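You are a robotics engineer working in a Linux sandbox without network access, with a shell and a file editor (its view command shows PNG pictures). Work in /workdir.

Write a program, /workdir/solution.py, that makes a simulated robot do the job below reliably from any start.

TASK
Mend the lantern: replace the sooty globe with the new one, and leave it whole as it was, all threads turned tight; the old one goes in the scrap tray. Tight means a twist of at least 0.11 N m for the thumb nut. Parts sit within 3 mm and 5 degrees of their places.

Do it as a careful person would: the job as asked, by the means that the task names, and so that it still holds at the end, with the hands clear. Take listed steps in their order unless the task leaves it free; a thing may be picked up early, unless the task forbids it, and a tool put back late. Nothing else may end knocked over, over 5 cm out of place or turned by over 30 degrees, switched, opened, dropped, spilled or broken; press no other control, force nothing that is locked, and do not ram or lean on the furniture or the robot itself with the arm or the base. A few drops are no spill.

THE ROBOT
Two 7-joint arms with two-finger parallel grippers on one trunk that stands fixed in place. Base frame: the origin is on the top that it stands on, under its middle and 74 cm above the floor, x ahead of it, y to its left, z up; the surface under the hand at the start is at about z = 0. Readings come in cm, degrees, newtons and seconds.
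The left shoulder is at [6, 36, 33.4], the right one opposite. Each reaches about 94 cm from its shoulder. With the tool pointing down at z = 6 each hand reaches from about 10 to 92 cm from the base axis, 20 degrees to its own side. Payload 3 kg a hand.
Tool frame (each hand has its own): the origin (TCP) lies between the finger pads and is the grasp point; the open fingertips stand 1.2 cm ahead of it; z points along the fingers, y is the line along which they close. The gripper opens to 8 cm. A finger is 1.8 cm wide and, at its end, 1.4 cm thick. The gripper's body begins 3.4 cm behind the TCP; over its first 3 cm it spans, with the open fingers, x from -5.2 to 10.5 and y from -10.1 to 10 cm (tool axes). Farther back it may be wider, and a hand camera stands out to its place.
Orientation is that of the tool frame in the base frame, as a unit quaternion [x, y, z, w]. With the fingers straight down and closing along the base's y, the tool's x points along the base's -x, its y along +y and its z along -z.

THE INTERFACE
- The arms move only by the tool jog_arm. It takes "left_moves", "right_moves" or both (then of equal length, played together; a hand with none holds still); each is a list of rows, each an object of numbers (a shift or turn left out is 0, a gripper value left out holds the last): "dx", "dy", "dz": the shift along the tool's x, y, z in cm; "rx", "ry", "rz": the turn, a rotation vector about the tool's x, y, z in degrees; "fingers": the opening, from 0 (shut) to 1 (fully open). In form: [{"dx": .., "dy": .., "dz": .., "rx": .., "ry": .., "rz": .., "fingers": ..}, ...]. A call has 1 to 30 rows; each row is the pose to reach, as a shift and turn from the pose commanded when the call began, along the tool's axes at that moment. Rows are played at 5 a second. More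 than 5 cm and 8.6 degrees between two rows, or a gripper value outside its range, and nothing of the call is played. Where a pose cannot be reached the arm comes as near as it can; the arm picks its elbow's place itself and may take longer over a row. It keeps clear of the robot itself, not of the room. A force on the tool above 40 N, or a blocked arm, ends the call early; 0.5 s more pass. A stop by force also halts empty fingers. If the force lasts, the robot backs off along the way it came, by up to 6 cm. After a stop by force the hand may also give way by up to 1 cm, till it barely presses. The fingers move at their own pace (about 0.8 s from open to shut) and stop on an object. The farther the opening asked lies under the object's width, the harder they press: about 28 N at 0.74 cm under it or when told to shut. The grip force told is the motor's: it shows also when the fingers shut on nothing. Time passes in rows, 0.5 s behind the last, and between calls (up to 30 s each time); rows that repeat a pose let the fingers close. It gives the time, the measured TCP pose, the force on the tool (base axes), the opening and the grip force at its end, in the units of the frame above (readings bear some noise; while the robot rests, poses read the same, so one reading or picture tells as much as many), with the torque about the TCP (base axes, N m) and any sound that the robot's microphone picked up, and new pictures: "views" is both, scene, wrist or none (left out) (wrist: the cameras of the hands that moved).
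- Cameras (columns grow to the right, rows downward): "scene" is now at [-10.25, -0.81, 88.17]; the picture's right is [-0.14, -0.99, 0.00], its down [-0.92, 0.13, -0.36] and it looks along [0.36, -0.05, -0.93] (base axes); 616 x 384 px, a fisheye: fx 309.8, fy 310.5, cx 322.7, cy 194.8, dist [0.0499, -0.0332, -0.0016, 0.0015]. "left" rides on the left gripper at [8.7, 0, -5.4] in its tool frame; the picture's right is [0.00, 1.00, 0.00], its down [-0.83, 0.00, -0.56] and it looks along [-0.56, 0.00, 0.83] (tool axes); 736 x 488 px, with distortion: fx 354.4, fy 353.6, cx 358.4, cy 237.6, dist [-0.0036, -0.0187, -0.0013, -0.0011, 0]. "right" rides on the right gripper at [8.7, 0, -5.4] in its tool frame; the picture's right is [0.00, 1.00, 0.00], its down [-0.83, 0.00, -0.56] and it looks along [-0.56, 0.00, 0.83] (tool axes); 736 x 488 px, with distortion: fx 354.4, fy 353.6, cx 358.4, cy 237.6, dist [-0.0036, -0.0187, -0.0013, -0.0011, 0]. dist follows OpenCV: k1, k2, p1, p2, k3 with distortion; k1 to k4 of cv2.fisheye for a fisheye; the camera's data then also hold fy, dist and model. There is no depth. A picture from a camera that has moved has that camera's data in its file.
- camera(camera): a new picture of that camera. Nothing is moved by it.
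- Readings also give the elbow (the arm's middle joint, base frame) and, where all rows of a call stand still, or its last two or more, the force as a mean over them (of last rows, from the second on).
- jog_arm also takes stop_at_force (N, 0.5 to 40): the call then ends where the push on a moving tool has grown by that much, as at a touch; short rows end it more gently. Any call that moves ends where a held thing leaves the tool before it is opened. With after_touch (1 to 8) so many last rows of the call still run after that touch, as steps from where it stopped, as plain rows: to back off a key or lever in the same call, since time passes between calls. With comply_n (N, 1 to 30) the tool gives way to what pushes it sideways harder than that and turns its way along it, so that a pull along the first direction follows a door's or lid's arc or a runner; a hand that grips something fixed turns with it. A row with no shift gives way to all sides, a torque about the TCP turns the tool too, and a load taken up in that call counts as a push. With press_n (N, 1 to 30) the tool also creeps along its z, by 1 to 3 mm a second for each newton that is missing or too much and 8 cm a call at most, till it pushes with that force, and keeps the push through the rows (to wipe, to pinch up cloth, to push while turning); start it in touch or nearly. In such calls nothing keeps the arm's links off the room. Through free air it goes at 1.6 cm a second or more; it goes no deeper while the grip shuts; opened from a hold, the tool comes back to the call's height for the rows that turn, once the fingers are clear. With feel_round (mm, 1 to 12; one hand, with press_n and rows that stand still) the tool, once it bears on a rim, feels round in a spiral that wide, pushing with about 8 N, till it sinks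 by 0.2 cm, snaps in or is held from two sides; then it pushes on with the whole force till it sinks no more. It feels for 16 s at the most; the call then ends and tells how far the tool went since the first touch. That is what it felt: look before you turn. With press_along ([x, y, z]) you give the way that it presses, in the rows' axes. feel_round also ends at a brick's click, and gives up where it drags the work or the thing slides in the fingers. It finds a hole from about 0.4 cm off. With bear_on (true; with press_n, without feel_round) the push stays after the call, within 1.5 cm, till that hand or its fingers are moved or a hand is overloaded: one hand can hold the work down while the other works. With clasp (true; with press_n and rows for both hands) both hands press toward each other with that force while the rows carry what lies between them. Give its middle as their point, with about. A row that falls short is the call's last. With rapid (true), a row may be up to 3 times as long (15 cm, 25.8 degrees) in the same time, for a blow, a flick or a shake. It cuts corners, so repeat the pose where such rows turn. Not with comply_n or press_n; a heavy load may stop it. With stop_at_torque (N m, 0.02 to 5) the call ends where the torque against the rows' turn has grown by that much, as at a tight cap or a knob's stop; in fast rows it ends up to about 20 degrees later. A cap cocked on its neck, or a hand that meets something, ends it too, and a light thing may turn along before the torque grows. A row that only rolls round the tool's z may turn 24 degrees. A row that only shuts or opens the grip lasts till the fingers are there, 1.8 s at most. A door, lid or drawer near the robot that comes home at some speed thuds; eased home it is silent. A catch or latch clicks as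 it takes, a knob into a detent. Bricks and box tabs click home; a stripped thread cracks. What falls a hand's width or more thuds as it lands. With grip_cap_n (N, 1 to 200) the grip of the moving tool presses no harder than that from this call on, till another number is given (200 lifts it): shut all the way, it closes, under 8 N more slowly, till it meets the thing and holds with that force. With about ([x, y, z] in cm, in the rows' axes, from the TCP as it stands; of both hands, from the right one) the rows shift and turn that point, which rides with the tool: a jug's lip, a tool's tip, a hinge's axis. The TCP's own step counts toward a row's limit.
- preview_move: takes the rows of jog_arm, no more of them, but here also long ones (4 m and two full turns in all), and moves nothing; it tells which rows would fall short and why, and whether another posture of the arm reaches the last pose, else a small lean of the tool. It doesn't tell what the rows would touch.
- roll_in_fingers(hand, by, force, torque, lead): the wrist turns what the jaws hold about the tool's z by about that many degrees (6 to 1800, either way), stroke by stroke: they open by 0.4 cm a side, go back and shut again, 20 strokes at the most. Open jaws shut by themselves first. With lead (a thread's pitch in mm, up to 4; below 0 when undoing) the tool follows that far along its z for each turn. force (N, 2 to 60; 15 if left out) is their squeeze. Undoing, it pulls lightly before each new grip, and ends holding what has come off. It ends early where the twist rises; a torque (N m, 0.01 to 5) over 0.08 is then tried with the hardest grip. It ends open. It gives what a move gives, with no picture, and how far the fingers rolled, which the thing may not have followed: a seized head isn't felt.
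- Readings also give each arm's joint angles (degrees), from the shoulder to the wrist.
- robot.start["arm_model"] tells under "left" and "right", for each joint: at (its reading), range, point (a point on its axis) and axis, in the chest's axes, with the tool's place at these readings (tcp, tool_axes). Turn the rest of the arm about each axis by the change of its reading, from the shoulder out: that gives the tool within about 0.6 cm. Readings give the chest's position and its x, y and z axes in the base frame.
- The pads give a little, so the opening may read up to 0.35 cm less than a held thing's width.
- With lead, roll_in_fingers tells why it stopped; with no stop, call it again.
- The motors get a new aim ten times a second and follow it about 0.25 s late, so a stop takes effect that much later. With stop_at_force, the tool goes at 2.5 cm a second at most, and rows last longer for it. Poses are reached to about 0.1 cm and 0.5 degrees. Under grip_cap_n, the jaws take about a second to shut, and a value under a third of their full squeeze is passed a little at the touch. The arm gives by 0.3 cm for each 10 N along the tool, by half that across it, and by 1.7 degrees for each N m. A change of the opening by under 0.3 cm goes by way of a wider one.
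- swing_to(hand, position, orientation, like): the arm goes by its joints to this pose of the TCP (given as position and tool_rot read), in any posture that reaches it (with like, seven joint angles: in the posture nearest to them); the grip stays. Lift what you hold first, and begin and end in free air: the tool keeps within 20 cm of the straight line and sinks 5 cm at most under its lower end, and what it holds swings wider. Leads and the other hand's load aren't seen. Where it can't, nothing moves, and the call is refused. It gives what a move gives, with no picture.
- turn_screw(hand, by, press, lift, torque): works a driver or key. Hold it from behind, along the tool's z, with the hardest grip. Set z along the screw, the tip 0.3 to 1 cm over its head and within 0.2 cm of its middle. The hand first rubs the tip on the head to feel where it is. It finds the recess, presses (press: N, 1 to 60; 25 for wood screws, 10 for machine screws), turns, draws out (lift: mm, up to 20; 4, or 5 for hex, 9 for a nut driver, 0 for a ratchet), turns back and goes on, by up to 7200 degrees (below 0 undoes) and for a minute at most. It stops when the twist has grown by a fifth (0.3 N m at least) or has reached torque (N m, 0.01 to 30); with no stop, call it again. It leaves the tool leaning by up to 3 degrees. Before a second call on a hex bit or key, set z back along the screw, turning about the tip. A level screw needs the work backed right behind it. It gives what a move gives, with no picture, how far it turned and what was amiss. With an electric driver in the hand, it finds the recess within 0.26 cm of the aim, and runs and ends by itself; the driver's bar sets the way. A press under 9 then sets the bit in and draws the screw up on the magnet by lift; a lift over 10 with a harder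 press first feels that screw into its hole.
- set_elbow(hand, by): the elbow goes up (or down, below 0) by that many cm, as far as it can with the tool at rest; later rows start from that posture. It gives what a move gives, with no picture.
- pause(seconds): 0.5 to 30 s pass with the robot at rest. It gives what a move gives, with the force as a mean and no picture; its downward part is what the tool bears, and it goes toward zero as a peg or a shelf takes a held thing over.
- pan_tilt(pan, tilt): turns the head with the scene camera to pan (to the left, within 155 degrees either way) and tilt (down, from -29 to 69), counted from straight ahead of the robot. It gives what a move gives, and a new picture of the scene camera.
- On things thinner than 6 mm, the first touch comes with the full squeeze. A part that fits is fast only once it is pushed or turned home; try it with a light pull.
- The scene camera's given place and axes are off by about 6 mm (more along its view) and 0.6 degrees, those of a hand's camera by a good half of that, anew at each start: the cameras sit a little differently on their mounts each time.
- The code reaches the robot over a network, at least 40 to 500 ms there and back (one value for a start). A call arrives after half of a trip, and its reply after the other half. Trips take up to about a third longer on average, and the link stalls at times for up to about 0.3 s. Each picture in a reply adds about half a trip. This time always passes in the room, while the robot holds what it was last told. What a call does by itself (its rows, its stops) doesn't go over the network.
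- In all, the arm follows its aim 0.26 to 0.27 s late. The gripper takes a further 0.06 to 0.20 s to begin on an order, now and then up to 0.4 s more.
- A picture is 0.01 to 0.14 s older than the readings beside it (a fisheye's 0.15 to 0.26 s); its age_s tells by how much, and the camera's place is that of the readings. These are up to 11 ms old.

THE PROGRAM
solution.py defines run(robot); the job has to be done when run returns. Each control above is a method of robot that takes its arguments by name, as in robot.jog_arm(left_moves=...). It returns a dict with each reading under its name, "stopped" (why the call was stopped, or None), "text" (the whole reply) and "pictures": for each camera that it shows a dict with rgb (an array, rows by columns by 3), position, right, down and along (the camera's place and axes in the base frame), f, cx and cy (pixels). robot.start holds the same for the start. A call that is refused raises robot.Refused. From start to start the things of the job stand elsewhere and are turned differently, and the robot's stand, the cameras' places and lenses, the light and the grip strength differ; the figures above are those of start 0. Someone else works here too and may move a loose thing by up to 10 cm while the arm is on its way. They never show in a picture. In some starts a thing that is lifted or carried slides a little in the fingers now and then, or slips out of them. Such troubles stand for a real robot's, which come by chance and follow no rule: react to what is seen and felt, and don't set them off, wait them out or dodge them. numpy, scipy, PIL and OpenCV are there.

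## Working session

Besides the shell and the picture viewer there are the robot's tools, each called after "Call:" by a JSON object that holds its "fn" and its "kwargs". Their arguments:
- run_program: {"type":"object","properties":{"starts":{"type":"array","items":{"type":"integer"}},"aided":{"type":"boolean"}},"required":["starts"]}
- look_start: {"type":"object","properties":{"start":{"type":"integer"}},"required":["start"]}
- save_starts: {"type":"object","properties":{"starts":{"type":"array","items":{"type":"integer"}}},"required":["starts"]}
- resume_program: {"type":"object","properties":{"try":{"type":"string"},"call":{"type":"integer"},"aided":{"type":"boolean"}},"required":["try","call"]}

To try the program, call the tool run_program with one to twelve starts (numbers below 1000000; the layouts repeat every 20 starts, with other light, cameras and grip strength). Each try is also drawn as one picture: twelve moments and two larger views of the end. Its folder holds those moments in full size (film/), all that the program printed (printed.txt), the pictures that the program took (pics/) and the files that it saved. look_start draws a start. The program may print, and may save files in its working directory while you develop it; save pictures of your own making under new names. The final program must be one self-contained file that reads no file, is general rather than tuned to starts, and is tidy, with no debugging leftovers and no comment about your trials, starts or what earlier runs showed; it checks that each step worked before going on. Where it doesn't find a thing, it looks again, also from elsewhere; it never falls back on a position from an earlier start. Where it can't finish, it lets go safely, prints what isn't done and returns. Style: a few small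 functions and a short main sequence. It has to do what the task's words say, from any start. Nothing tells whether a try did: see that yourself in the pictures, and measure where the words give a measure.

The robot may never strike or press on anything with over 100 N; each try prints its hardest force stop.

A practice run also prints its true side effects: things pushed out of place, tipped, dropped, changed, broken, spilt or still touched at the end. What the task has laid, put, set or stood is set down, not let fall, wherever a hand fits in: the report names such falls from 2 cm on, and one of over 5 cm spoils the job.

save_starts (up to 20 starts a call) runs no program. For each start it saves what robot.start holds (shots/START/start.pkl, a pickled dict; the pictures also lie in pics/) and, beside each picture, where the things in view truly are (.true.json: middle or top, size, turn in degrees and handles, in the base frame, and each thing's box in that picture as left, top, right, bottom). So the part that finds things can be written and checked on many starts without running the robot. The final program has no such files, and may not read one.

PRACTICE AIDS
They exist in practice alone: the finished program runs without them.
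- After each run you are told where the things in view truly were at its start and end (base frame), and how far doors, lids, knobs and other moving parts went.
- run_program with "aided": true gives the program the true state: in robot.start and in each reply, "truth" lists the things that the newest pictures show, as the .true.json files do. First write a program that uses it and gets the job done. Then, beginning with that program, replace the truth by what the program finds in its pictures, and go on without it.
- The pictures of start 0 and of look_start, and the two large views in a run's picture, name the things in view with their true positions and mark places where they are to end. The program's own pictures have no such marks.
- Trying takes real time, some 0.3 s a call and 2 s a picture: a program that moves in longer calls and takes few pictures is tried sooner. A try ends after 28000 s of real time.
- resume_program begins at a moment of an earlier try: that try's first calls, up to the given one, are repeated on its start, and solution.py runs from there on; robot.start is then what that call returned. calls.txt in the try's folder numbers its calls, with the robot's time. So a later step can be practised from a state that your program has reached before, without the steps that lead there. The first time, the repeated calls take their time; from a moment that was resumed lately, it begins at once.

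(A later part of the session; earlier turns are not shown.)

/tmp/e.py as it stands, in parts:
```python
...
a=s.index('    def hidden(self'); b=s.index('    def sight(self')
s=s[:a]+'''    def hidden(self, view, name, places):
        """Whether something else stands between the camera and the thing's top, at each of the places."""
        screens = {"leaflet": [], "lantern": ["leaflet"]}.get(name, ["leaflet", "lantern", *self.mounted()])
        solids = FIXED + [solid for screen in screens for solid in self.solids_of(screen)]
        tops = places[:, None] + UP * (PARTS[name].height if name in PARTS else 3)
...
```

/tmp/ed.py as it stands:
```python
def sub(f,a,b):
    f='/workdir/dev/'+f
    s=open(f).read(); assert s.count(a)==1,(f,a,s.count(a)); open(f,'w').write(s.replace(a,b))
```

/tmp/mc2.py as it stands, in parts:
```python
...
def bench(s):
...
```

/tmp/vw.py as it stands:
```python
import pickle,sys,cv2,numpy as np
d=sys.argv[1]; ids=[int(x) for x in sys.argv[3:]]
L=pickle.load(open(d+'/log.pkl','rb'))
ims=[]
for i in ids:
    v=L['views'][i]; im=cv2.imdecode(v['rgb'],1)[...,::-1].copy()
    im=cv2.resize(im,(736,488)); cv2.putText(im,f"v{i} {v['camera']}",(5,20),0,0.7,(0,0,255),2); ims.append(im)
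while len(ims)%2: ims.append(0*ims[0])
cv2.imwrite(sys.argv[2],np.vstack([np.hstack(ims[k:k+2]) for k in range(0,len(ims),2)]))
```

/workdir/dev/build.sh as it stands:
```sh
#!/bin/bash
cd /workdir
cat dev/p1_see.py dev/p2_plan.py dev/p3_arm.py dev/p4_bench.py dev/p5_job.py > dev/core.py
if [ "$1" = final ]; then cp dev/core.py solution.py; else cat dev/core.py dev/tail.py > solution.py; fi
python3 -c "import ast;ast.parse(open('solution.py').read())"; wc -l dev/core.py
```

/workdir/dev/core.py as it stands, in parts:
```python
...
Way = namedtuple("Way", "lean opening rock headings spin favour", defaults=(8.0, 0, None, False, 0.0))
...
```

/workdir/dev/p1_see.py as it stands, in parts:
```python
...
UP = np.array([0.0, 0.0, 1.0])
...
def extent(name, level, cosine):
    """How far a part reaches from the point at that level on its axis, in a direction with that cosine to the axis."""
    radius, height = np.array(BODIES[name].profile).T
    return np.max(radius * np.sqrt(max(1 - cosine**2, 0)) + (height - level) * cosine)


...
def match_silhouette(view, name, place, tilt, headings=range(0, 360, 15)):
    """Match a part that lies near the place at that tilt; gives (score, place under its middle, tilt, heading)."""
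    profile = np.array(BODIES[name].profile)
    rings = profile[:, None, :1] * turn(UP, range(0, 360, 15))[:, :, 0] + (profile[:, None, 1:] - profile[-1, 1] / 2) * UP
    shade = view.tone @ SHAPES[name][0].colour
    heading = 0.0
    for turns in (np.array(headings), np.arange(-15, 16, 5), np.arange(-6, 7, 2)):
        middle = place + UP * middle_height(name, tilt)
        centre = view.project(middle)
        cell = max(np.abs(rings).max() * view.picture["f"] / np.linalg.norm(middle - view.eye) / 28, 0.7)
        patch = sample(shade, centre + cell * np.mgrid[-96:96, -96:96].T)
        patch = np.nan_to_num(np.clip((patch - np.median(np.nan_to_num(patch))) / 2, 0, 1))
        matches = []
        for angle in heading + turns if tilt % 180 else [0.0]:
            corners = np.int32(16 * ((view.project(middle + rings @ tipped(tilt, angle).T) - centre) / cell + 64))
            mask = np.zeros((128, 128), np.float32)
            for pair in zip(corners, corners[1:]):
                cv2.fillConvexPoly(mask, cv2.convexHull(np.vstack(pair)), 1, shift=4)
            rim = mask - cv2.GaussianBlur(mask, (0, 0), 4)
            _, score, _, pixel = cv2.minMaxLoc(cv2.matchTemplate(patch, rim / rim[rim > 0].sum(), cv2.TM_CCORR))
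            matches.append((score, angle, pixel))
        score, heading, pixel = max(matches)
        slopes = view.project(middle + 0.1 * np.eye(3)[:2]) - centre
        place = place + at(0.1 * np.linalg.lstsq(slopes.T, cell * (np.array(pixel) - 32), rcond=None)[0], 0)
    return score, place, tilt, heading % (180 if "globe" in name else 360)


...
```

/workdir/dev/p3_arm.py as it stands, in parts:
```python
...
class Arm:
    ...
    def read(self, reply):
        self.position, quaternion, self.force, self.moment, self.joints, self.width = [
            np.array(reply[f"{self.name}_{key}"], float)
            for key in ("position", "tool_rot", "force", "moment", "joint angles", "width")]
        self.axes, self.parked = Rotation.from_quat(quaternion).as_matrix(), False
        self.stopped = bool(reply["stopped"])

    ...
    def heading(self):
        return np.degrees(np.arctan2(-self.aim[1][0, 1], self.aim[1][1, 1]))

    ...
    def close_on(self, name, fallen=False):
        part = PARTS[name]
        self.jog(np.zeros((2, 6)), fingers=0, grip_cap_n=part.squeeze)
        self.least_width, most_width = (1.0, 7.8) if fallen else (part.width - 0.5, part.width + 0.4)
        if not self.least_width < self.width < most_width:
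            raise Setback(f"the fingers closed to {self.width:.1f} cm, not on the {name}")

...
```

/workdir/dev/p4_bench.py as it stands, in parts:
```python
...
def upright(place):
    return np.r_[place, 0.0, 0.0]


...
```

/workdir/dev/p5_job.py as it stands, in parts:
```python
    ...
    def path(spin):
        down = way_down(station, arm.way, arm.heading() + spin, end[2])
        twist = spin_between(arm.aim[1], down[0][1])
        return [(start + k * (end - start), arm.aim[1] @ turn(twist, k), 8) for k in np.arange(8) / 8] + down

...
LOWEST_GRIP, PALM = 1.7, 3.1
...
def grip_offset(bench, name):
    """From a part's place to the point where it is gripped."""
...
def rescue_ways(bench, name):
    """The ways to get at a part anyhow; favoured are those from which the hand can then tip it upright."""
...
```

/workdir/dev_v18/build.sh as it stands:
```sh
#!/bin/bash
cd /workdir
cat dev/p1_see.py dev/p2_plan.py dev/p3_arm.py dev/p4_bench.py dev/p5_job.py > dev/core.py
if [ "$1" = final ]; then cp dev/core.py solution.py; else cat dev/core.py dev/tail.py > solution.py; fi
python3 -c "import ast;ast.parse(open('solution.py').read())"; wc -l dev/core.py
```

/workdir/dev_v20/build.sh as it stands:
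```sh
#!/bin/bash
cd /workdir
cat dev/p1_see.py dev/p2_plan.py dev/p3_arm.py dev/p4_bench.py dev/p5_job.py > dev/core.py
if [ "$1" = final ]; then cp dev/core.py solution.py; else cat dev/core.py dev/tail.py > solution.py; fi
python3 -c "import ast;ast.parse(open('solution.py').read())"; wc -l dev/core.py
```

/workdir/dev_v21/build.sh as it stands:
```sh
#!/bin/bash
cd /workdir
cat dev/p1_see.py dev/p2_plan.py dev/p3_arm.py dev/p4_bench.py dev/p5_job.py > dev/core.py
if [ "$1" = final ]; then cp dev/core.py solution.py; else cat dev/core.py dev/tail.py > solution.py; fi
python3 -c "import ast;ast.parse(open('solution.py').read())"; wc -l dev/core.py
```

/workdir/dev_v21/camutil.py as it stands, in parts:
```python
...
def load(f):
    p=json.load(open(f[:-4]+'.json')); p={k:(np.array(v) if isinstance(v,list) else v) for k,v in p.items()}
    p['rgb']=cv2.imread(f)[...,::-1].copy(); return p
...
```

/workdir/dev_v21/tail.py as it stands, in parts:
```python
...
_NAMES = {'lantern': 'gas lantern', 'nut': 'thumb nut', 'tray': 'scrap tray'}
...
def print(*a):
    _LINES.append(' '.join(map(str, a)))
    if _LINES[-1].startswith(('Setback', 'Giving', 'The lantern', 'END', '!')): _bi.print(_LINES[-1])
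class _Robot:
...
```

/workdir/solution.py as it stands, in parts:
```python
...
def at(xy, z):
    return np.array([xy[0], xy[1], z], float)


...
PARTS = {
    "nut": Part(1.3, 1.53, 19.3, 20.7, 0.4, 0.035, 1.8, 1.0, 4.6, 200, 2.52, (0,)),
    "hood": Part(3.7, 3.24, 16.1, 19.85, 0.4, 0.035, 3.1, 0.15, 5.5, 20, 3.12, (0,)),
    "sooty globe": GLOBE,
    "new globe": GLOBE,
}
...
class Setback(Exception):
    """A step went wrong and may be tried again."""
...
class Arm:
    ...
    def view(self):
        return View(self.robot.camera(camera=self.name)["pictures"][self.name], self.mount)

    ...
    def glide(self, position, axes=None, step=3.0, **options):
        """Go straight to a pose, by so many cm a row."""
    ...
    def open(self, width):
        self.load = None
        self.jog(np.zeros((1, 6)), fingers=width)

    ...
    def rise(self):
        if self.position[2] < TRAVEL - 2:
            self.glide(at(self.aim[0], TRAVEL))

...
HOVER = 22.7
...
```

```bash
cd /workdir; cat > dev/x4.py <<'EOF'

_dropped = set(); _thread_on = thread_on; _from = {}; _lift = lift
def lift(bench, arm, name):
    _from[name] = bench.place[name]; return _lift(bench, arm, name)
def thread_on(bench, arm):
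    name = arm.load
    if name not in _dropped:
        _dropped.add(name)
        rng = np.random.default_rng(int(abs(bench.place['lantern'][0]) * 1000) + len(_dropped))
        d = at(_from[name] - bench.place['lantern'], 0); d /= np.linalg.norm(d) + 1e-9
        off = rng.choice([1, 3, 5, 8, 11, 14]) * d
        arm.glide(at(bench.place['lantern'] + off, HOVER + PARTS[name].grip)); arm.open(8); arm.rise()
        T = arm.view().picture['truth']; t = T.get(_NAMES.get(name, name), {}); l = T.get('gas lantern', {})
        print('! dropped', name, 'off', np.linalg.norm(off).round(), '->', t.get('centre'), t.get('tilt'))
        raise Setback('dropped')
    return _thread_on(bench, arm)
_set_down = set_down
def set_down(bench, arm, spot):
    name = arm.load; w = arm.way
    try: _set_down(bench, arm, spot)
    finally:
        t = _STATE['truth'].get(_NAMES.get(name, name), {})
        if len(_dropped): print('! set', name, arm.name, w[:3], w.headings is not None, 'seen', bench.tilt[name], 'true', t.get('tilt'))
EOF
sed -i "s/    if _LINES\[-1\].startswith(('Setback', 'Giving', 'The lantern', 'END', '!')): _bi.print(_LINES\[-1\])/    if _LINES[-1].startswith(('Setback', 'Giving', 'The lantern', 'END', '!')) and _LINES[-1] != 'Setback: dropped.' and _LINES.count(_LINES[-1]) < 4: _bi.print(_LINES[-1])/" dev/tail.py
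dev/build.sh; cat dev/x4.py >> solution.py
```

```text
1246 dev/core.py
```

Call:
{"fn": "run_program", "kwargs": {"starts": [40,41,42,48,51,53,56,57], "aided": true}}

```text
start 40: the program ran to its end; ended at 1011 s after 564 calls; force stops 0; side effects: none; picture: runs/027_start40/film.png
truly, at the start (base frame, cm): gas lantern middle [25.0, 5.0, 10.4], turned -98.0 degrees; new globe middle [10.4, 15.8, 3.1], turned 119.0 degrees; hood middle [25.0, 5.0, 17.7], turned -98.0 degrees; thumb nut middle [25.0, 5.0, 20.1], turned -98.0 degrees; sooty globe middle [25.0, 5.0, 13.5], turned -98.0 degrees; scrap tray top [26.4, -11.7, 0.4], turned -83.0 degrees; leaflet middle [56.8, -12.7, 13.3], turned -91.0 degrees
truly, at the end (base frame, cm): gas lantern middle [25.3, 5.2, 10.4], turned -101.0 degrees; new globe middle [25.2, 5.3, 13.5], turned -54.0 degrees; hood middle [25.3, 5.2, 17.7], turned -85.0 degrees; thumb nut middle [25.3, 5.2, 20.0], turned -12.0 degrees; sooty globe middle [26.2, -12.0, 3.5], turned -155.0 degrees; scrap tray top [26.4, -11.7, 0.4], turned -83.0 degrees
! dropped new globe off 5.0 -> [24.8, 14.4, 2.8] 90
! set new globe right (25, 7.6, 0) True seen 90 true 90
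! set new globe right (0, 7.6, -33) False seen 0 true 180
! dropped hood off 14.0 -> [25.9, 19.0, 1.6] 0
! dropped nut off 14.0 -> [36.3, 13.4, 0.8] 0
The lantern is mended.
END clock 1011.3 calls 564 views 110 cpu 111

start 41: the program ran to its end; ended at 850 s after 547 calls; force stops 0; side effects: none; picture: runs/027_start41/film.png
truly, at the start (base frame, cm): gas lantern middle [30.2, 20.5, 10.4], turned -87.0 degrees; new globe middle [32.6, 35.6, 3.1], turned -84.0 degrees; hood middle [30.2, 20.5, 17.7], turned -87.0 degrees; thumb nut middle [30.2, 20.5, 20.1], turned -87.0 degrees; sooty globe middle [30.2, 20.5, 13.5], turned -87.0 degrees; scrap tray top [20.5, 4.0, 0.4], turned -119.0 degrees; leaflet middle [56.7, 4.7, 13.3], turned -111.0 degrees
truly, at the end (base frame, cm): gas lantern middle [30.3, 21.0, 10.4], turned -96.0 degrees; new globe middle [30.3, 20.9, 13.5], turned -95.0 degrees; hood middle [30.2, 21.0, 17.7], turned -98.0 degrees; thumb nut middle [30.3, 21.0, 20.0], turned 149.0 degrees; sooty globe middle [20.0, 4.1, 3.5], turned -146.0 degrees; scrap tray top [20.5, 3.8, 0.4], turned -120.0 degrees
! dropped new globe off 14.0 -> [32.2, 34.4, 3.1] 0
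! dropped hood off 14.0 -> [32.6, 6.6, 1.6] 0
! dropped nut off 14.0 -> [29.7, 6.4, 0.8] 0
The lantern is mended.
END clock 850.4 calls 547 views 103 cpu 88

start 42: the program ran to its end; ended at 476 s after 230 calls; force stops 0; side effects: none; picture: runs/027_start42/film.png
truly, at the start (base frame, cm): gas lantern middle [35.7, 2.6, 10.4], turned -96.0 degrees; new globe middle [19.8, 10.5, 3.1], turned 79.0 degrees; hood middle [35.7, 2.6, 17.7], turned -96.0 degrees; thumb nut middle [35.7, 2.6, 20.1], turned -96.0 degrees; sooty globe middle [35.7, 2.6, 13.5], turned -96.0 degrees; scrap tray top [19.6, -4.9, 0.4], turned -84.0 degrees; leaflet middle [53.8, -28.9, 13.3], turned -107.0 degrees
truly, at the end (base frame, cm): gas lantern middle [35.9, 2.8, 10.4], turned -92.0 degrees; new globe middle [32.9, 11.2, 2.8], turned 121.0 degrees; hood middle [35.1, -19.2, 1.6], turned -167.0 degrees; thumb nut middle [32.1, 20.0, 0.8], turned -41.0 degrees; sooty globe middle [20.0, -4.1, 3.5], turned -102.0 degrees; scrap tray top [19.6, -4.9, 0.4], turned -84.0 degrees
! dropped new globe off 5.0 -> [32.9, 11.2, 2.8] 90
Setback: no hand has room to get at the new globe.
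Setback: no hand has room to get at the new globe.
Setback: no hand has room to get at the new globe.
Giving up, as it went wrong too often. Not done: set the new globe in, put the hood back, screw the thumb nut tight.
END clock 475.3 calls 230 views 43 cpu 58

start 48: the program ran to its end; ended at 698 s after 374 calls; force stops 0; side effects: none; picture: runs/027_start48/film.png
truly, at the start (base frame, cm): gas lantern middle [39.2, 0.6, 10.4], turned -108.0 degrees; new globe middle [29.5, 19.4, 3.1], turned 5.0 degrees; hood middle [39.2, 0.6, 17.7], turned -108.0 degrees; thumb nut middle [39.2, 0.6, 20.1], turned -108.0 degrees; sooty globe middle [39.2, 0.6, 13.5], turned -108.0 degrees; scrap tray top [21.3, -10.5, 0.4], turned -56.0 degrees; leaflet middle [62.1, -21.5, 13.3], turned -93.0 degrees
truly, at the end (base frame, cm): gas lantern middle [39.8, 0.8, 10.4], turned -101.0 degrees; new globe middle [19.1, 26.6, 2.8], turned 35.0 degrees; hood middle [26.0, 8.0, 1.6], turned -87.0 degrees; sooty globe middle [21.1, -11.0, 3.5], turned -101.0 degrees; scrap tray top [21.3, -10.5, 0.4], turned -56.0 degrees
Setback: the sooty globe is no longer between the fingers.
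! dropped new globe off 8.0 -> [19.1, 26.6, 2.8] 90
Setback: the new globe isn't where it was.
Setback: the new globe isn't where it was.
Setback: the new globe isn't where it was.
Giving up, as it went wrong too often. Not done: set the new globe in, put the hood back, screw the thumb nut tight.
END clock 698.0 calls 374 views 90 cpu 118

start 51: the program ran to its end; ended at 1107 s after 680 calls; force stops 0; side effects: none; picture: runs/027_start51/film.png
truly, at the start (base frame, cm): gas lantern middle [30.7, 10.1, 10.4], turned -18.0 degrees; new globe middle [27.8, 27.4, 3.1], turned 115.0 degrees; hood middle [30.7, 10.1, 17.7], turned -18.0 degrees; thumb nut middle [30.7, 10.1, 20.1], turned -18.0 degrees; sooty globe middle [30.7, 10.1, 13.5], turned -18.0 degrees; scrap tray top [21.1, -13.1, 0.4], turned -121.0 degrees
truly, at the end (base frame, cm): gas lantern middle [31.2, 12.0, 10.4], turned -11.0 degrees; new globe middle [31.2, 12.1, 13.5], turned 177.0 degrees; hood middle [31.2, 12.0, 17.7], turned 159.0 degrees; thumb nut middle [31.2, 12.0, 20.0], turned 137.0 degrees; sooty globe middle [21.0, -13.1, 3.5], turned 5.0 degrees; scrap tray top [21.1, -13.1, 0.4], turned -121.0 degrees
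! dropped new globe off 3.0 -> [43.4, 24.7, 2.8] 90
Setback: the new globe isn't where it was.
Setback: the new globe isn't where it was.
! set new globe left (0, 7.6, -33) False seen 0 true 180
Setback: the hood is no longer between the fingers.
Setback: the hood is no longer between the fingers.
! dropped hood off 1.0 -> [43.4, -24.1, 1.6] 0
! set hood left (50, 5.5, 0) False seen 0 true 0
Setback: the hood is no longer between the fingers.
! dropped nut off 5.0 -> [40.1, 10.9, 0.8] 0
! set nut right (50, 4.6, 0) False seen 0 true 0
The lantern is mended.
END clock 1106.6 calls 680 views 133 cpu 151

start 53: the program ran to its end; ended at 1034 s after 650 calls; force stops 0; side effects: none; picture: runs/027_start53/film.png
truly, at the start (base frame, cm): gas lantern middle [34.7, 2.7, 10.4], turned -135.0 degrees; new globe middle [25.2, 19.2, 3.1], turned -41.0 degrees; hood middle [34.7, 2.7, 17.7], turned -135.0 degrees; thumb nut middle [34.7, 2.7, 20.1], turned -135.0 degrees; sooty globe middle [34.7, 2.7, 13.5], turned -135.0 degrees; scrap tray top [23.1, -15.6, 0.4], turned -71.0 degrees; leaflet middle [59.8, -21.6, 13.3], turned -97.0 degrees
truly, at the end (base frame, cm): gas lantern middle [35.3, 3.0, 10.4], turned -133.0 degrees; new globe middle [35.3, 3.1, 13.5], turned -43.0 degrees; hood middle [35.3, 3.0, 17.7], turned -41.0 degrees; thumb nut middle [35.3, 3.0, 20.0], turned 60.0 degrees; sooty globe middle [23.0, -15.9, 3.5], turned -136.0 degrees
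Setback: the new globe is no longer between the fingers.
! dropped new globe off 11.0 -> [29.3, 12.7, 3.1] 0
! dropped hood off 8.0 -> [41.9, 19.0, 1.6] 180
! set hood left (52, 8, 0) False seen 123 true 123
! set hood left (52, 8, 0) False seen 0 true 0
! dropped nut off 1.0 -> [37.6, -4.9, 0.8] 0
! set nut left (50, 4.6, 0) False seen 0 true 0
Setback: the nut is no longer between the fingers.
Setback: the nut is no longer between the fingers.
The lantern is mended.
END clock 1033.6 calls 650 views 132 cpu 169

start 56: the program ran to its end; ended at 576 s after 331 calls; force stops 0; side effects: none; picture: runs/027_start56/film.png
truly, at the start (base frame, cm): gas lantern middle [29.1, 5.8, 10.4], turned -142.0 degrees; new globe middle [41.8, 27.0, 3.1], turned 1.0 degrees; hood middle [29.1, 5.8, 17.7], turned -142.0 degrees; thumb nut middle [29.1, 5.8, 20.1], turned -142.0 degrees; sooty globe middle [29.1, 5.8, 13.5], turned -142.0 degrees; scrap tray top [20.0, -16.2, 0.4], turned -105.0 degrees; leaflet middle [52.9, -8.1, 13.3], turned -101.0 degrees
truly, at the end (base frame, cm): gas lantern middle [29.1, 5.9, 10.4], turned -139.0 degrees; new globe middle [29.2, 5.8, 13.5], turned 1.0 degrees; hood middle [38.7, -9.1, 2.2], turned -2.0 degrees; thumb nut middle [22.9, 23.0, 0.8], turned 87.0 degrees; sooty globe middle [19.8, -16.2, 3.5], turned -150.0 degrees; scrap tray top [20.0, -16.2, 0.4], turned -105.0 degrees
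! dropped new globe off 14.0 -> [36.3, 17.8, 3.1] 0
! dropped hood off 8.0 -> [37.5, -12.2, 2.2] 123
Setback: the hood is no longer between the fingers.
Setback: the hood is no longer between the fingers.
Setback: no hand has room to get at the hood.
Setback: no hand has room to get at the hood.
Setback: no hand has room to get at the hood.
Giving up, as it went wrong too often. Not done: put the hood back, screw the thumb nut tight.
END clock 575.5 calls 331 views 68 cpu 80

start 57: the program ran to its end; ended at 454 s after 251 calls; force stops 0; side effects: lantern globe broken; picture: runs/027_start57/film.png
truly, at the start (base frame, cm): gas lantern middle [37.6, -4.8, 10.4], turned -92.0 degrees; new globe middle [13.5, 19.3, 3.1], turned -119.0 degrees; hood middle [37.6, -4.8, 17.7], turned -92.0 degrees; thumb nut middle [37.6, -4.8, 20.1], turned -92.0 degrees; sooty globe middle [37.6, -4.8, 13.5], turned -92.0 degrees; scrap tray top [21.3, -20.0, 0.4], turned -112.0 degrees; leaflet middle [62.2, -14.8, 13.3], turned -85.0 degrees
truly, at the end (base frame, cm): gas lantern middle [37.4, -4.6, 10.4], turned -86.0 degrees; hood middle [20.0, 2.0, 1.6], turned -101.0 degrees; thumb nut middle [29.1, 11.0, 0.8], turned -27.0 degrees; sooty globe middle [22.1, -20.1, 3.5], turned -86.0 degrees; scrap tray top [21.3, -20.0, 0.4], turned -112.0 degrees
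! dropped new globe off 8.0 -> [-1250.4, 32.6, -6072.4] 58
Giving up, as the new globe can't be found. Not done: set the new globe in, put the hood back, screw the thumb nut tight.
END clock 454.0 calls 251 views 55 cpu 76
```

```bash
cd /workdir; s=48; n=$(grep -n "dropped new" runs/027_start$s/log.txt | head -1 | cut -d: -f1); sed -n "$((n)),$((n+200))p" runs/027_start$s/log.txt | grep "sight.* new\|Setback\|options" | cut -c1-150 | head -32; s=56; n=$(grep -n "dropped hood" runs/027_start$s/log.txt | head -1 | cut -d: -f1); sed -n "$((n)),$((n+200))p" runs/027_start$s/log.txt | grep "sight.* hood\|Setback\|options\|close_\|lift" | cut -c1-150 | head -32; s=42;  n=$(grep -n "dropped new" runs/027_start$s/log.txt | head -1 | cut -d: -f1); sed -n "$((n)),$((n+200))p" runs/027_start$s/log.txt | grep "sight.* new\|Setback\|options" | cut -c1-150 | head -8
```

```text
Setback: dropped.
      sight v46 call 241 new globe True score 0.59 [19.19 26.49  0.  ] lie 90 125.0 true [19.1 26.6 -0.3] tilt 90
   options new globe [('left', 50, 0), ('right', 50, 0), ('left', 50, 0), ('right', 0, -28), ('right', 0, -16), ('right', 50, 0), ('right', 0, 0), ('r
      sight v47 call 246 new globe True score 0.52 [19.04 26.51  0.  ] lie 90 125.0 true [19.1 26.6 -0.3] tilt 90
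      sight v48 call 248 new globe True score 0.51 [19.13 26.57  0.  ] lie 90 125.0 true [19.1 26.6 -0.3] tilt 90
      sight v49 call 250 new globe False score 0.47 [19.13 26.57  0.  ] lie 90 125.0 true [19.1 26.6 -0.3] tilt 90
Setback: the new globe isn't where it was.
      sight v50 call 253 new globe True score 0.52 [19.03 26.54  0.  ] lie 90 125.0 true [19.1 26.6 -0.3] tilt 90
   options new globe [('left', 50, 0), ('right', 50, 0), ('left', 50, 0), ('right', 0, -28), ('right', 0, -16), ('right', 50, 0), ('right', 0, 0), ('r
      sight v51 call 258 new globe True score 0.53 [19.09 26.46  0.  ] lie 90 125.0 true [19.1 26.6 -0.3] tilt 90
      sight v52 call 260 new globe True score 0.51 [19.12 26.6   0.  ] lie 90 125.0 true [19.1 26.6 -0.3] tilt 90
      sight v53 call 262 new globe False score 0.47 [19.12 26.6   0.  ] lie 90 125.0 true [19.1 26.6 -0.3] tilt 90
Setback: the new globe isn't where it was.
      sight v54 call 265 new globe True score 0.51 [19.09 26.46  0.  ] lie 90 125.0 true [19.1 26.6 -0.3] tilt 90
   options new globe [('left', 50, 0), ('right', 50, 0), ('left', 50, 0), ('right', 0, -28), ('right', 0, -16), ('right', 50, 0), ('right', 0, 0), ('r
      sight v55 call 270 new globe True score 0.51 [19.09 26.46  0.  ] lie 90 125.0 true [19.1 26.6 -0.3] tilt 90
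      sight v56 call 272 new globe True score 0.51 [19.12 26.6   0.  ] lie 90 125.0 true [19.1 26.6 -0.3] tilt 90
      sight v57 call 274 new globe False score 0.46 [19.12 26.6   0.  ] lie 90 125.0 true [19.1 26.6 -0.3] tilt 90
Setback: the new globe isn't where it was.
      sight v58 call 277 new globe True score 0.52 [19.09 26.46  0.  ] lie 90 125.0 true [19.1 26.6 -0.3] tilt 90
   options new globe [('left', 50, 0), ('right', 50, 0), ('left', 50, 0), ('right', 0, -28), ('right', 0, -16), ('right', 50, 0), ('right', 0, 0), ('r
      sight v59 call 282 new globe True score 0.51 [19.09 26.46  0.  ] lie 90 125.0 true [19.1 26.6 -0.3] tilt 90
      sight v60 call 284 new globe True score 0.51 [19.17 26.52  0.  ] lie 90 125.0 true [19.1 26.6 -0.3] tilt 90
      sight v61 call 286 new globe False score 0.47 [19.17 26.52  0.  ] lie 90 125.0 true [19.1 26.6 -0.3] tilt 90
Setback: the new globe isn't where it was.
      sight v62 call 289 new globe True score 0.53 [19.09 26.46  0.  ] lie 90 125.0 true [19.1 26.6 -0.3] tilt 90
   options new globe [('left', 50, 0), ('right', 50, 0), ('left', 50, 0), ('right', 0, -28), ('right', 0, -16), ('right', 50, 0), ('right', 0, 0), ('r
      sight v63 call 294 new globe True score 0.51 [19.03 26.54  0.  ] lie 90 125.0 true [19.1 26.6 -0.3] tilt 90
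      sight v64 call 296 new globe True score 0.50 [19.11 26.6   0.  ] lie 90 125.0 true [19.1 26.6 -0.3] tilt 90
      sight v65 call 298 new globe False score 0.46 [19.11 26.6   0.  ] lie 90 125.0 true [19.1 26.6 -0.3] tilt 90
Setback: the new globe isn't where it was.
      sight v66 call 301 new globe True score 0.52 [19.03 26.54  0.  ] lie 90 125.0 true [19.1 26.6 -0.3] tilt 90
Setback: dropped.
      sight v59 call 287 hood True score 0.27 [ 37.56 -12.25   0.  ] lie 123 120.0 true [ 37.5 -12.2   0.6] tilt 123
   options hood [('right', 25, 0), ('right', 50, 0)] [np.float64(0.1)]
      sight v60 call 293 hood True score 0.43 [ 37.59 -12.22   0.  ] lie 123 120.0 true [ 37.5 -12.2   0.6] tilt 123
      sight v61 call 295 hood True score 0.46 [ 37.58 -12.16   0.  ] lie 123 115.0 true [ 37.5 -12.2   0.6] tilt 123
      sight v62 call 297 hood True score 0.54 [ 37.62 -12.13   0.  ] lie 123 113.0 true [ 37.5 -12.2   0.6] tilt 123
298  510.7 r close_in<put_right       p[ 37.89 -13.15   6.68] F[-0.5  0.9 -0.8] Mz-0.02 w7.99 g0.1 q7 -36 
299  513.2 r close_in<put_right       p[ 37.95 -13.08   3.69] F[ 0.5 -0.3 -0.2] Mz0.02 w7.99 g0.1 q7 -30 
300  516.4 r close_on<put_right       p[ 38.01 -13.13   3.92] F[ 0.  -2.9  9.8] Mz0.07 w1.34 g17.2 q7 -32 
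301  517.9 r lift<lift                p[ 37.97 -13.11   4.6 ] F[1.3 0.  2. ] Mz0.01 w0.66 g21.9 q7 -32 stopped in row 4 (right hand): the force on the
Setback: the hood is no longer between the fingers.
      sight v63 call 304 hood True score 0.32 [36.37 -9.02  0.  ] lie 123 357.0 true [36.2 -9.   0.6] tilt 123
   options hood [('right', 0, 0), ('left', 0, 0), ('right', 25, 0), ('left', 25, 0)] [np.float64(1.7)]
      sight v64 call 309 hood True score 0.50 [36.2  -8.96  0.  ] lie 123 358.0 true [36.2 -9.   0.6] tilt 123
      sight v65 call 311 hood True score 0.53 [36.19 -8.99  0.  ] lie 123 0.0 true [36.2 -9.   0.6] tilt 123
      sight v66 call 313 hood True score 0.45 [36.18 -8.85  0.  ] lie 123 9.0 true [36.2 -9.   0.6] tilt 123
314  540.7 r close_in<put_right       p[35.02 -9.01  6.12] F[-0.1  0.2  0.5] Mz-0.01 w8.02 g0.0 q7 60 
315  543.2 r close_in<put_right       p[34.89 -9.02  3.19] F[0.6 0.6 0.2] Mz-0.01 w8.02 g0.0 q7 62 
316  546.4 r close_on<put_right       p[34.95 -9.06  3.41] F[-1.  -1.9  6.7] Mz-0.03 w1.04 g17.1 q7 62 
317  547.8 r lift<lift                p[34.95 -9.05  4.19] F[-0.4  0.2 -0.3] Mz-0.01 w0.63 g21.7 q7 61 
Setback: the hood is no longer between the fingers.
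      sight v67 call 320 hood True score 0.32 [38.62 -8.97  0.  ] lie 123 97.0 true [38.7 -9.1  0.6] tilt 123
   options hood [] 
Setback: no hand has room to get at the hood.
   options hood [] 
Setback: no hand has room to get at the hood.
   options hood [] 
Setback: no hand has room to get at the hood.
   options hood [] 
Setback: no hand has room to get at the hood.
   options hood [] 
Setback: no hand has room to get at the hood.
Setback: dropped.
      sight v42 call 217 new globe True score 0.62 [32.96 11.14  0.  ] lie 90 32.0 true [32.9 11.2 -0.3] tilt 90
   options new globe [] 
Setback: no hand has room to get at the new globe.
   options new globe [] 
Setback: no hand has room to get at the new globe.
   options new globe [] 
Setback: no hand has room to get at the new globe.
```

```bash
cd /workdir; grep -n "sight v49" -B4 runs/027_start48/log.txt | cut -c1-170; python3 /tmp/vw.py runs/027_start48 /tmp/a.png 48 49; python3 /tmp/vw.py runs/027_start56 /tmp/b.png 62 66;  python3 /tmp/vw.py runs/027_start42 /tmp/c.png 42 42; python3 /tmp/vw.py runs/027_start56 /tmp/d.png 67 67; python3 -c "
import cv2,numpy as np; im=np.vstack([cv2.imread('/tmp/a.png'),cv2.imread('/tmp/b.png'),np.hstack([cv2.imread('/tmp/c.png')[:,:736],cv2.imread('/tmp/d.png')[:,:736]])]); cv2.imwrite('/tmp/a.png', cv2.resize(im,None,fx=0.75,fy=0.75))"
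```

```text
332-        fit examine v[49] new globe [18.62 26.44  0.    0.    0.  ] seen 0.08 err [-0.48 -0.16  0.3 ] tilt 90 yaw 35.0
333-        match new globe 0.20 [18.51 26.38  0.  ] 0 0.0
334-        match new globe 0.22 [19.36 26.61  0.  ] 90 125.0
335-        match new globe 0.22 [19.36 26.61  0.  ] 90 125.0
336:      sight v49 call 250 new globe False score 0.47 [19.13 26.57  0.  ] lie 90 125.0 true [19.1 26.6 -0.3] tilt 90
```

View /tmp/a.png

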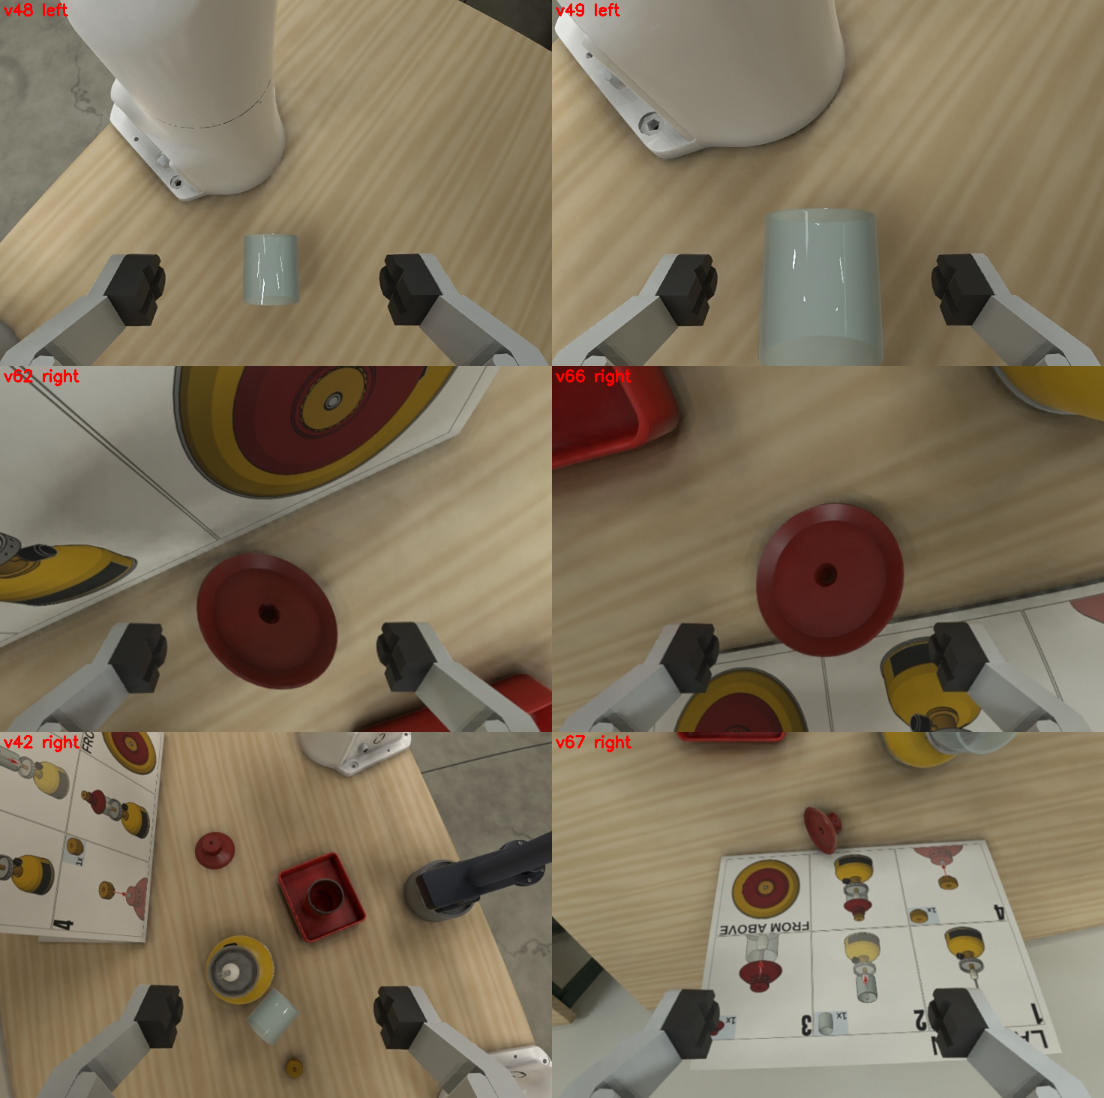

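```bash
cd /workdir; cat > /tmp/e.py <<'EOF'
import sys,re; sys.path.insert(0,'/tmp')
from ed import sub
sub('p1_see.py','np.median(np.nan_to_num(patch))','np.nanmedian(patch)')
sub('p3_arm.py','''        self.least_width, most_width = (1.0, 7.8) if fallen else (part.width - 0.5, part.width + 0.4)
''','''        self.least_width, most_width = min(part.width, part.height if fallen else 8) - 0.5, 7.8 if fallen else part.width + 0.4
''')
EOF
python3 /tmp/e.py; sed -n '/^def rescue_ways/,/^def plan_tip/p;/^def put_right/,/^def fetch/p' dev/p5_job.py; python3 - <<'EOF'
import pickle,glob,numpy as np,re
from scipy.spatial.transform import Rotation as R
# all grips on a lying hood: tool heading against the last sight
for d in sorted(glob.glob('/workdir/runs/02[1-7]*')+glob.glob('/workdir/runs/01[89]*')):
    try: L=pickle.load(open(d+'/log.pkl','rb')); lines=open(d+'/log.txt').read().split('\n')
    except Exception: continue
    M={m[0]:m for m in L.get('moves',[])}
    hs=[]
    for i,l in enumerate(lines):
        m=re.search(r'sight v.* hood True .* lie (\d+) ([\d.]+) true \[(.*?)\]',l)
        if m: hs.append((int(m.group(1)),float(m.group(2)))); true=np.array(m.group(3).split(),float); last=i
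        if 'close_on<put_right' in l and hs and hs[-1][0]==123 and i-last<8:
            mv=M[int(l.split()[0])]; A=R.from_quat(mv[6]).as_matrix(); h=np.degrees(np.arctan2(-A[0,1],A[1,1]))
            print(d[-11:],'est',[x[1] for x in hs[-3:]],'tool',round(h%360),'lean',round(np.degrees(np.arcsin(A[2,0]))),'z',mv[5][2],'side',round((mv[5]-true)@A[:,1],2),re.search(r'w[\d.]+',l).group(0))
EOF
```

```text
def rescue_ways(bench, name):
    """The ways to get at a part anyhow; favoured are those from which the hand can then tip it upright."""
    part, tilt = PARTS[name], bench.tilt[name]
    opening = min(2 * part.radius + 2, 8) if tilt else part.opening
    tops = bench.heading[name] + np.array([0, 180] if "globe" in name else [0]) if tilt % 180 else None
    askew = np.add.outer(tops[0] + [0, 180], [0, -12, 12, -24, 24]).ravel() if tilt % 180 and name != "nut" else None
    ways = [Way(lean, opening, 0, askew, favour=-lean / 25) for lean in (0, 25, 50)]
    for lean, rock, favour in ((50, 0, 5), (0, -28, 5), (35, 0, 4), (0, -16, 4)) if tilt else ():
        ways.append(Way(lean, opening, rock, None if tops is None else tops + 180 * (rock < 0), favour=favour))
    return ways


def plan_tipping(arm, axis, middle):
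def put_right(bench, name):
    """Move a part that is hemmed in or has fallen over to a free spot, and tip it toward upright on the way."""
    tilt, heading = bench.tilt[name], bench.heading.get(name)
    arm = reach_for(bench, name, rescue_ways(bench, name))
    if not arm:
        raise Setback(f"no hand has room to get at the {name}")
    if name == "nut" and tilt == 180:  # seen from straight above, its two ends look alike
        bench.tilt[name] = bench.tilt[name] or tilt
    swerve = 0 if arm.way.headings is None else wrap(bench.heading[name] - heading, 180 if "globe" in name else 360)
    if bench.tilt[name] != tilt or abs(swerve) > 12:
        return
    axis, middle = tipped(tilt, bench.heading[name])[:, 2], bench.place[name] + UP * middle_height(name, tilt)
    axes = tool_axes(arm.heading() + swerve, arm.way.lean + arm.way.rock)
    past_palm = max(extent(name, PARTS[name].waist, -axis @ axes[:, 2]) - PALM, 0)
    point = bench.place[name] + grip_offset(bench, name) + (-past_palm * axes[:, 2] if tilt else 0.3 * UP)
    close_in(arm, point, axes)
    arm.close_on(name, fallen=tilt > 0)
    lift(bench, arm, name)
    set_aside(bench, arm, plan_tipping(arm, axis, middle - point))


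def fetch(bench, name, goal=None, spin=False):Traceback (most recent call last):
  File "<stdin>", line 13, in <module>
KeyError: 370
```

```bash
cd /workdir; cat > /tmp/hg.py <<'EOF'
import pickle,glob,numpy as np,re,sys
from scipy.spatial.transform import Rotation as R
for d in sys.argv[1:]:
    try: L=pickle.load(open(d+'/log.pkl','rb')); lines=open(d+'/log.txt').read().split('\n')
    except Exception: continue
    M={m[0]:m for m in L.get('moves',[])}
    hs=[]
    for i,l in enumerate(lines):
        m=re.search(r'sight v.* hood True .* lie (\d+) ([\d.]+) true \[(.*?)\]',l)
        if m: hs.append((int(m.group(1)),float(m.group(2)))); true=np.array(m.group(3).split(),float); last=i
        if 'close_on<put_right' in l and hs and hs[-1][0]==123 and i-last<8 and int(l.split()[0]) in M:
            mv=M[int(l.split()[0])]; A=R.from_quat(mv[6]).as_matrix(); h=np.degrees(np.arctan2(-A[0,1],A[1,1]))
            print(d[-11:],'est',[x[1] for x in hs[-3:]],'tool',round(h%360),'lean',round(np.degrees(np.arcsin(A[2,0]))),'z',mv[5][2],'side',round((mv[5]-true)@A[:,1],2),re.search(r'w[\d.]+',l).group(0), 'LOST' if any('Setback' in x for x in lines[i:i+5]) else '')
EOF
python3 /tmp/hg.py runs/02[1-7]*
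```

```text
021_start14 est [53.0, 53.0, 55.0] tool 55 lean 50 z 3.37 side 0.15 w7.12 
/021_start3 est [280.0, 282.0, 282.0] tool 282 lean 50 z 3.48 side 0.02 w7.09 
/021_start5 est [315.0, 315.0, 315.0] tool 135 lean -28 z 3.65 side -0.09 w7.11 
025_start41 est [3.0, 358.0, 356.0] tool 20 lean 0 z 3.27 side 0.4 w5.74 
025_start41 est [345.0, 347.0, 339.0] tool 3 lean 0 z 3.59 side 0.56 w0.62 LOST
026_start46 est [290.0, 286.0, 295.0] tool 139 lean 25 z 3.21 side -1.42 w3.01 
026_start46 est [120.0, 120.0, 118.0] tool 118 lean 35 z 3.58 side 0.11 w7.14 
026_start49 est [285.0, 285.0, 285.0] tool 81 lean 25 z 3.24 side 0.49 w2.55 LOST
026_start49 est [318.0, 318.0, 315.0] tool 339 lean 25 z 3.97 side 0.62 w1.42 LOST
026_start49 est [235.0, 237.0, 235.0] tool 67 lean 25 z 3.34 side -0.29 w5.72 
026_start49 est [185.0, 185.0, 185.0] tool 353 lean 25 z 3.0 side 0.23 w5.75 
026_start49 est [245.0, 245.0, 243.0] tool 75 lean 25 z 3.02 side -0.04 w7.08 
026_start49 est [245.0, 245.0, 243.0] tool 75 lean 25 z 3.07 side -0.31 w7.04 
026_start49 est [199.0, 199.0, 197.0] tool 353 lean 25 z 3.57 side 0.46 w1.35 LOST
026_start49 est [230.0, 229.0, 235.0] tool 235 lean 0 z 3.19 side -0.08 w7.16 
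026_start49 est [192.0, 192.0, 192.0] tool 12 lean -28 z 3.62 side -0.18 w7.07 
027_start53 est [153.0, 155.0, 157.0] tool 337 lean -16 z 3.61 side -0.0 w7.18 
027_start56 est [120.0, 115.0, 113.0] tool 137 lean 25 z 3.92 side 0.38 w1.34 LOST
027_start56 est [358.0, 0.0, 9.0] tool 345 lean 0 z 3.41 side -0.38 w1.04 LOST
```

```bash
cd /workdir; cat > /tmp/e.py <<'EOF'
import sys,re; sys.path.insert(0,'/tmp')
from ed import sub
s=open('/workdir/dev/p5_job.py').read()
a=s.index('def rescue_ways'); b=s.index('def plan_tipping')
s=s[:a]+'''def rescue_ways(bench, name):
    """The ways to get at a part anyhow; favoured are those from which the hand can then tip it upright.

    A lying hood is gripped across its axis, a lying globe that way or by its two ends.
    """
    part, tilt = PARTS[name], bench.tilt[name]
    opening = min(2 * part.radius + 2, 8) if tilt else part.opening
    tops = bench.heading[name] + np.arange(0, 360, 180 if "globe" in name else 360) if tilt % 180 else None
    sides = np.add.outer(tops, [0, 90 if "globe" in name else 180]) if tilt % 180 and name != "nut" else None
    headings = None if sides is None else np.add.outer(sides, [0, -11, 11]).ravel()
    ways = [Way(lean, opening, 0, headings, favour=-lean / 25) for lean in (0, 25, 50)]
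    for lean, rock, favour in ((50, 0, 5), (0, -28, 5), (35, 0, 4), (0, -16, 4)) if tilt else ():
        ways.append(Way(lean, opening, rock, None if tops is None else tops + 180 * (rock < 0), favour=favour))
    return ways


'''+s[b:]
open('/workdir/dev/p5_job.py','w').write(s)
sub('p5_job.py','''    past_palm = max(extent(name, PARTS[name].waist, -axis @ axes[:, 2]) - PALM, 0)
    point = bench.place[name] + grip_offset(bench, name) + (-past_palm * axes[:, 2] if tilt else 0.3 * UP)
''','''    depth = 0.5 if "globe" in name and abs(axis @ axes[:, 1]) > 0.7 else PALM
    back = max(extent(name, PARTS[name].waist, -axis @ axes[:, 2]) - depth, 0)
    point = bench.place[name] + grip_offset(bench, name) + (-back * axes[:, 2] if tilt else 0.3 * UP)
''')
sub('p3_arm.py','''        self.least_width, most_width = min(part.width, part.height if fallen else 8) - 0.5, 7.8 if fallen else part.width + 0.4
        if not self.least_width < self.width < most_width:
''','''        self.least_width = (min(part.width, part.height) if fallen else part.width) - 0.5
        if not self.least_width < self.width < (7.8 if fallen else part.width + 0.4):
''')
EOF
python3 /tmp/e.py; dev/build.sh; export OMP_NUM_THREADS=1; (python3 /tmp/rs.py "new globe" runs/027_start48 runs/026_start42 runs/026_start51 runs/021_start3 runs/021_start5 | cut -c1-130 | awk 'NR<14 || /WAS/ || !/start/' > /tmp/o1 2>&1 &) ; python3 /tmp/rs.py hood runs/027_start56 runs/026_start49 runs/026_start46 runs/021_start14 | cut -c1-130; python3 /tmp/rs.py nut runs/025_start40 runs/026_start46 runs/021_start14| cut -c1-130; sleep 3; cat /tmp/o1
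```

```text
1251 dev/core.py
026_start49 v 65 right hood True [35.4 12.2  0. ] 180 true [34.9 14.4  0. ] 180 
026_start46 v 62 right hood True [41.3 10.3  0. ] 123 true [40.8 10.4  1.7] 99 
026_start46 v 63 right hood True [40.8  9.4  0. ] 123 true [40.8 10.4  1.7] 99 
026_start46 v 64 right hood True [41. 10.  0.] 123 true [40.8 10.4  1.7] 99 
026_start46 v 65 right hood True [41.9 11.1  0. ] 123 true [40.8 10.4  1.7] 99 
026_start46 v 66 right hood True [40.7  9.3  0. ] 123 true [40.8 10.4  1.7] 99 
026_start46 v 67 right hood True [40.8  9.9  0. ] 123 true [40.8 10.4  1.7] 99 
026_start46 v 68 right hood True [41.6 11.   0. ] 123 true [40.8 10.4  1.7] 99 
104 8
025_start40 v 81 right nut False  0 true [45.9 -1.7  0.1] 180 
025_start40 v 98 right nut False  90 true [50.4 17.7  0.6] 90 
85 2
026_start42 v 43 right new globe True [35.7  3.  10.1] 0 true [48.1 19.2 -0.3] 90 
026_start42 v 46 right new globe True [35.7  2.6 10.1] 0 true [48.1 19.2 -0.3] 90 
026_start42 v 49 right new globe True [35.7  2.5 10.3] 0 true [48.1 19.2 -0.3] 90 
026_start42 v 52 right new globe True [35.6  2.5 10.8] 0 true [48.1 19.2 -0.3] 90 
026_start42 v 55 right new globe True [35.7  2.6 10.3] 0 true [48.1 19.2 -0.3] 90 
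026_start42 v 58 right new globe True [35.7  2.6 10. ] 0 true [48.1 19.2 -0.3] 90 
026_start42 v 61 right new globe True [35.7  2.5 10. ] 0 true [48.1 19.2 -0.3] 90 
026_start42 v 64 right new globe True [35.7  2.6 10.1] 0 true [48.1 19.2 -0.3] 90 
026_start42 v 67 right new globe True [35.6  2.5 10.9] 0 true [48.1 19.2 -0.3] 90 
026_start42 v 70 right new globe True [35.6  2.5 10.9] 0 true [48.1 19.2 -0.3] 90 
026_start42 v 73 right new globe True [35.6  2.5 10.9] 0 true [48.1 19.2 -0.3] 90 
026_start51 v 42 left new globe True [31.2 10.9  9.8] 0 true [18.5 35.5 -0.3] 90 
026_start51 v 45 left new globe True [30.9 10.6  9.9] 0 true [18.5 35.5 -0.3] 90 
97 22
```

```bash
cd /workdir; sed -i 's/rng.choice(\[1, 3, 5, 8, 11, 14\])/rng.choice([2, 4, 5, 6, 8])/' dev/x4.py; dev/build.sh; cat dev/x4.py >> solution.py
```

```text
1251 dev/core.py
```

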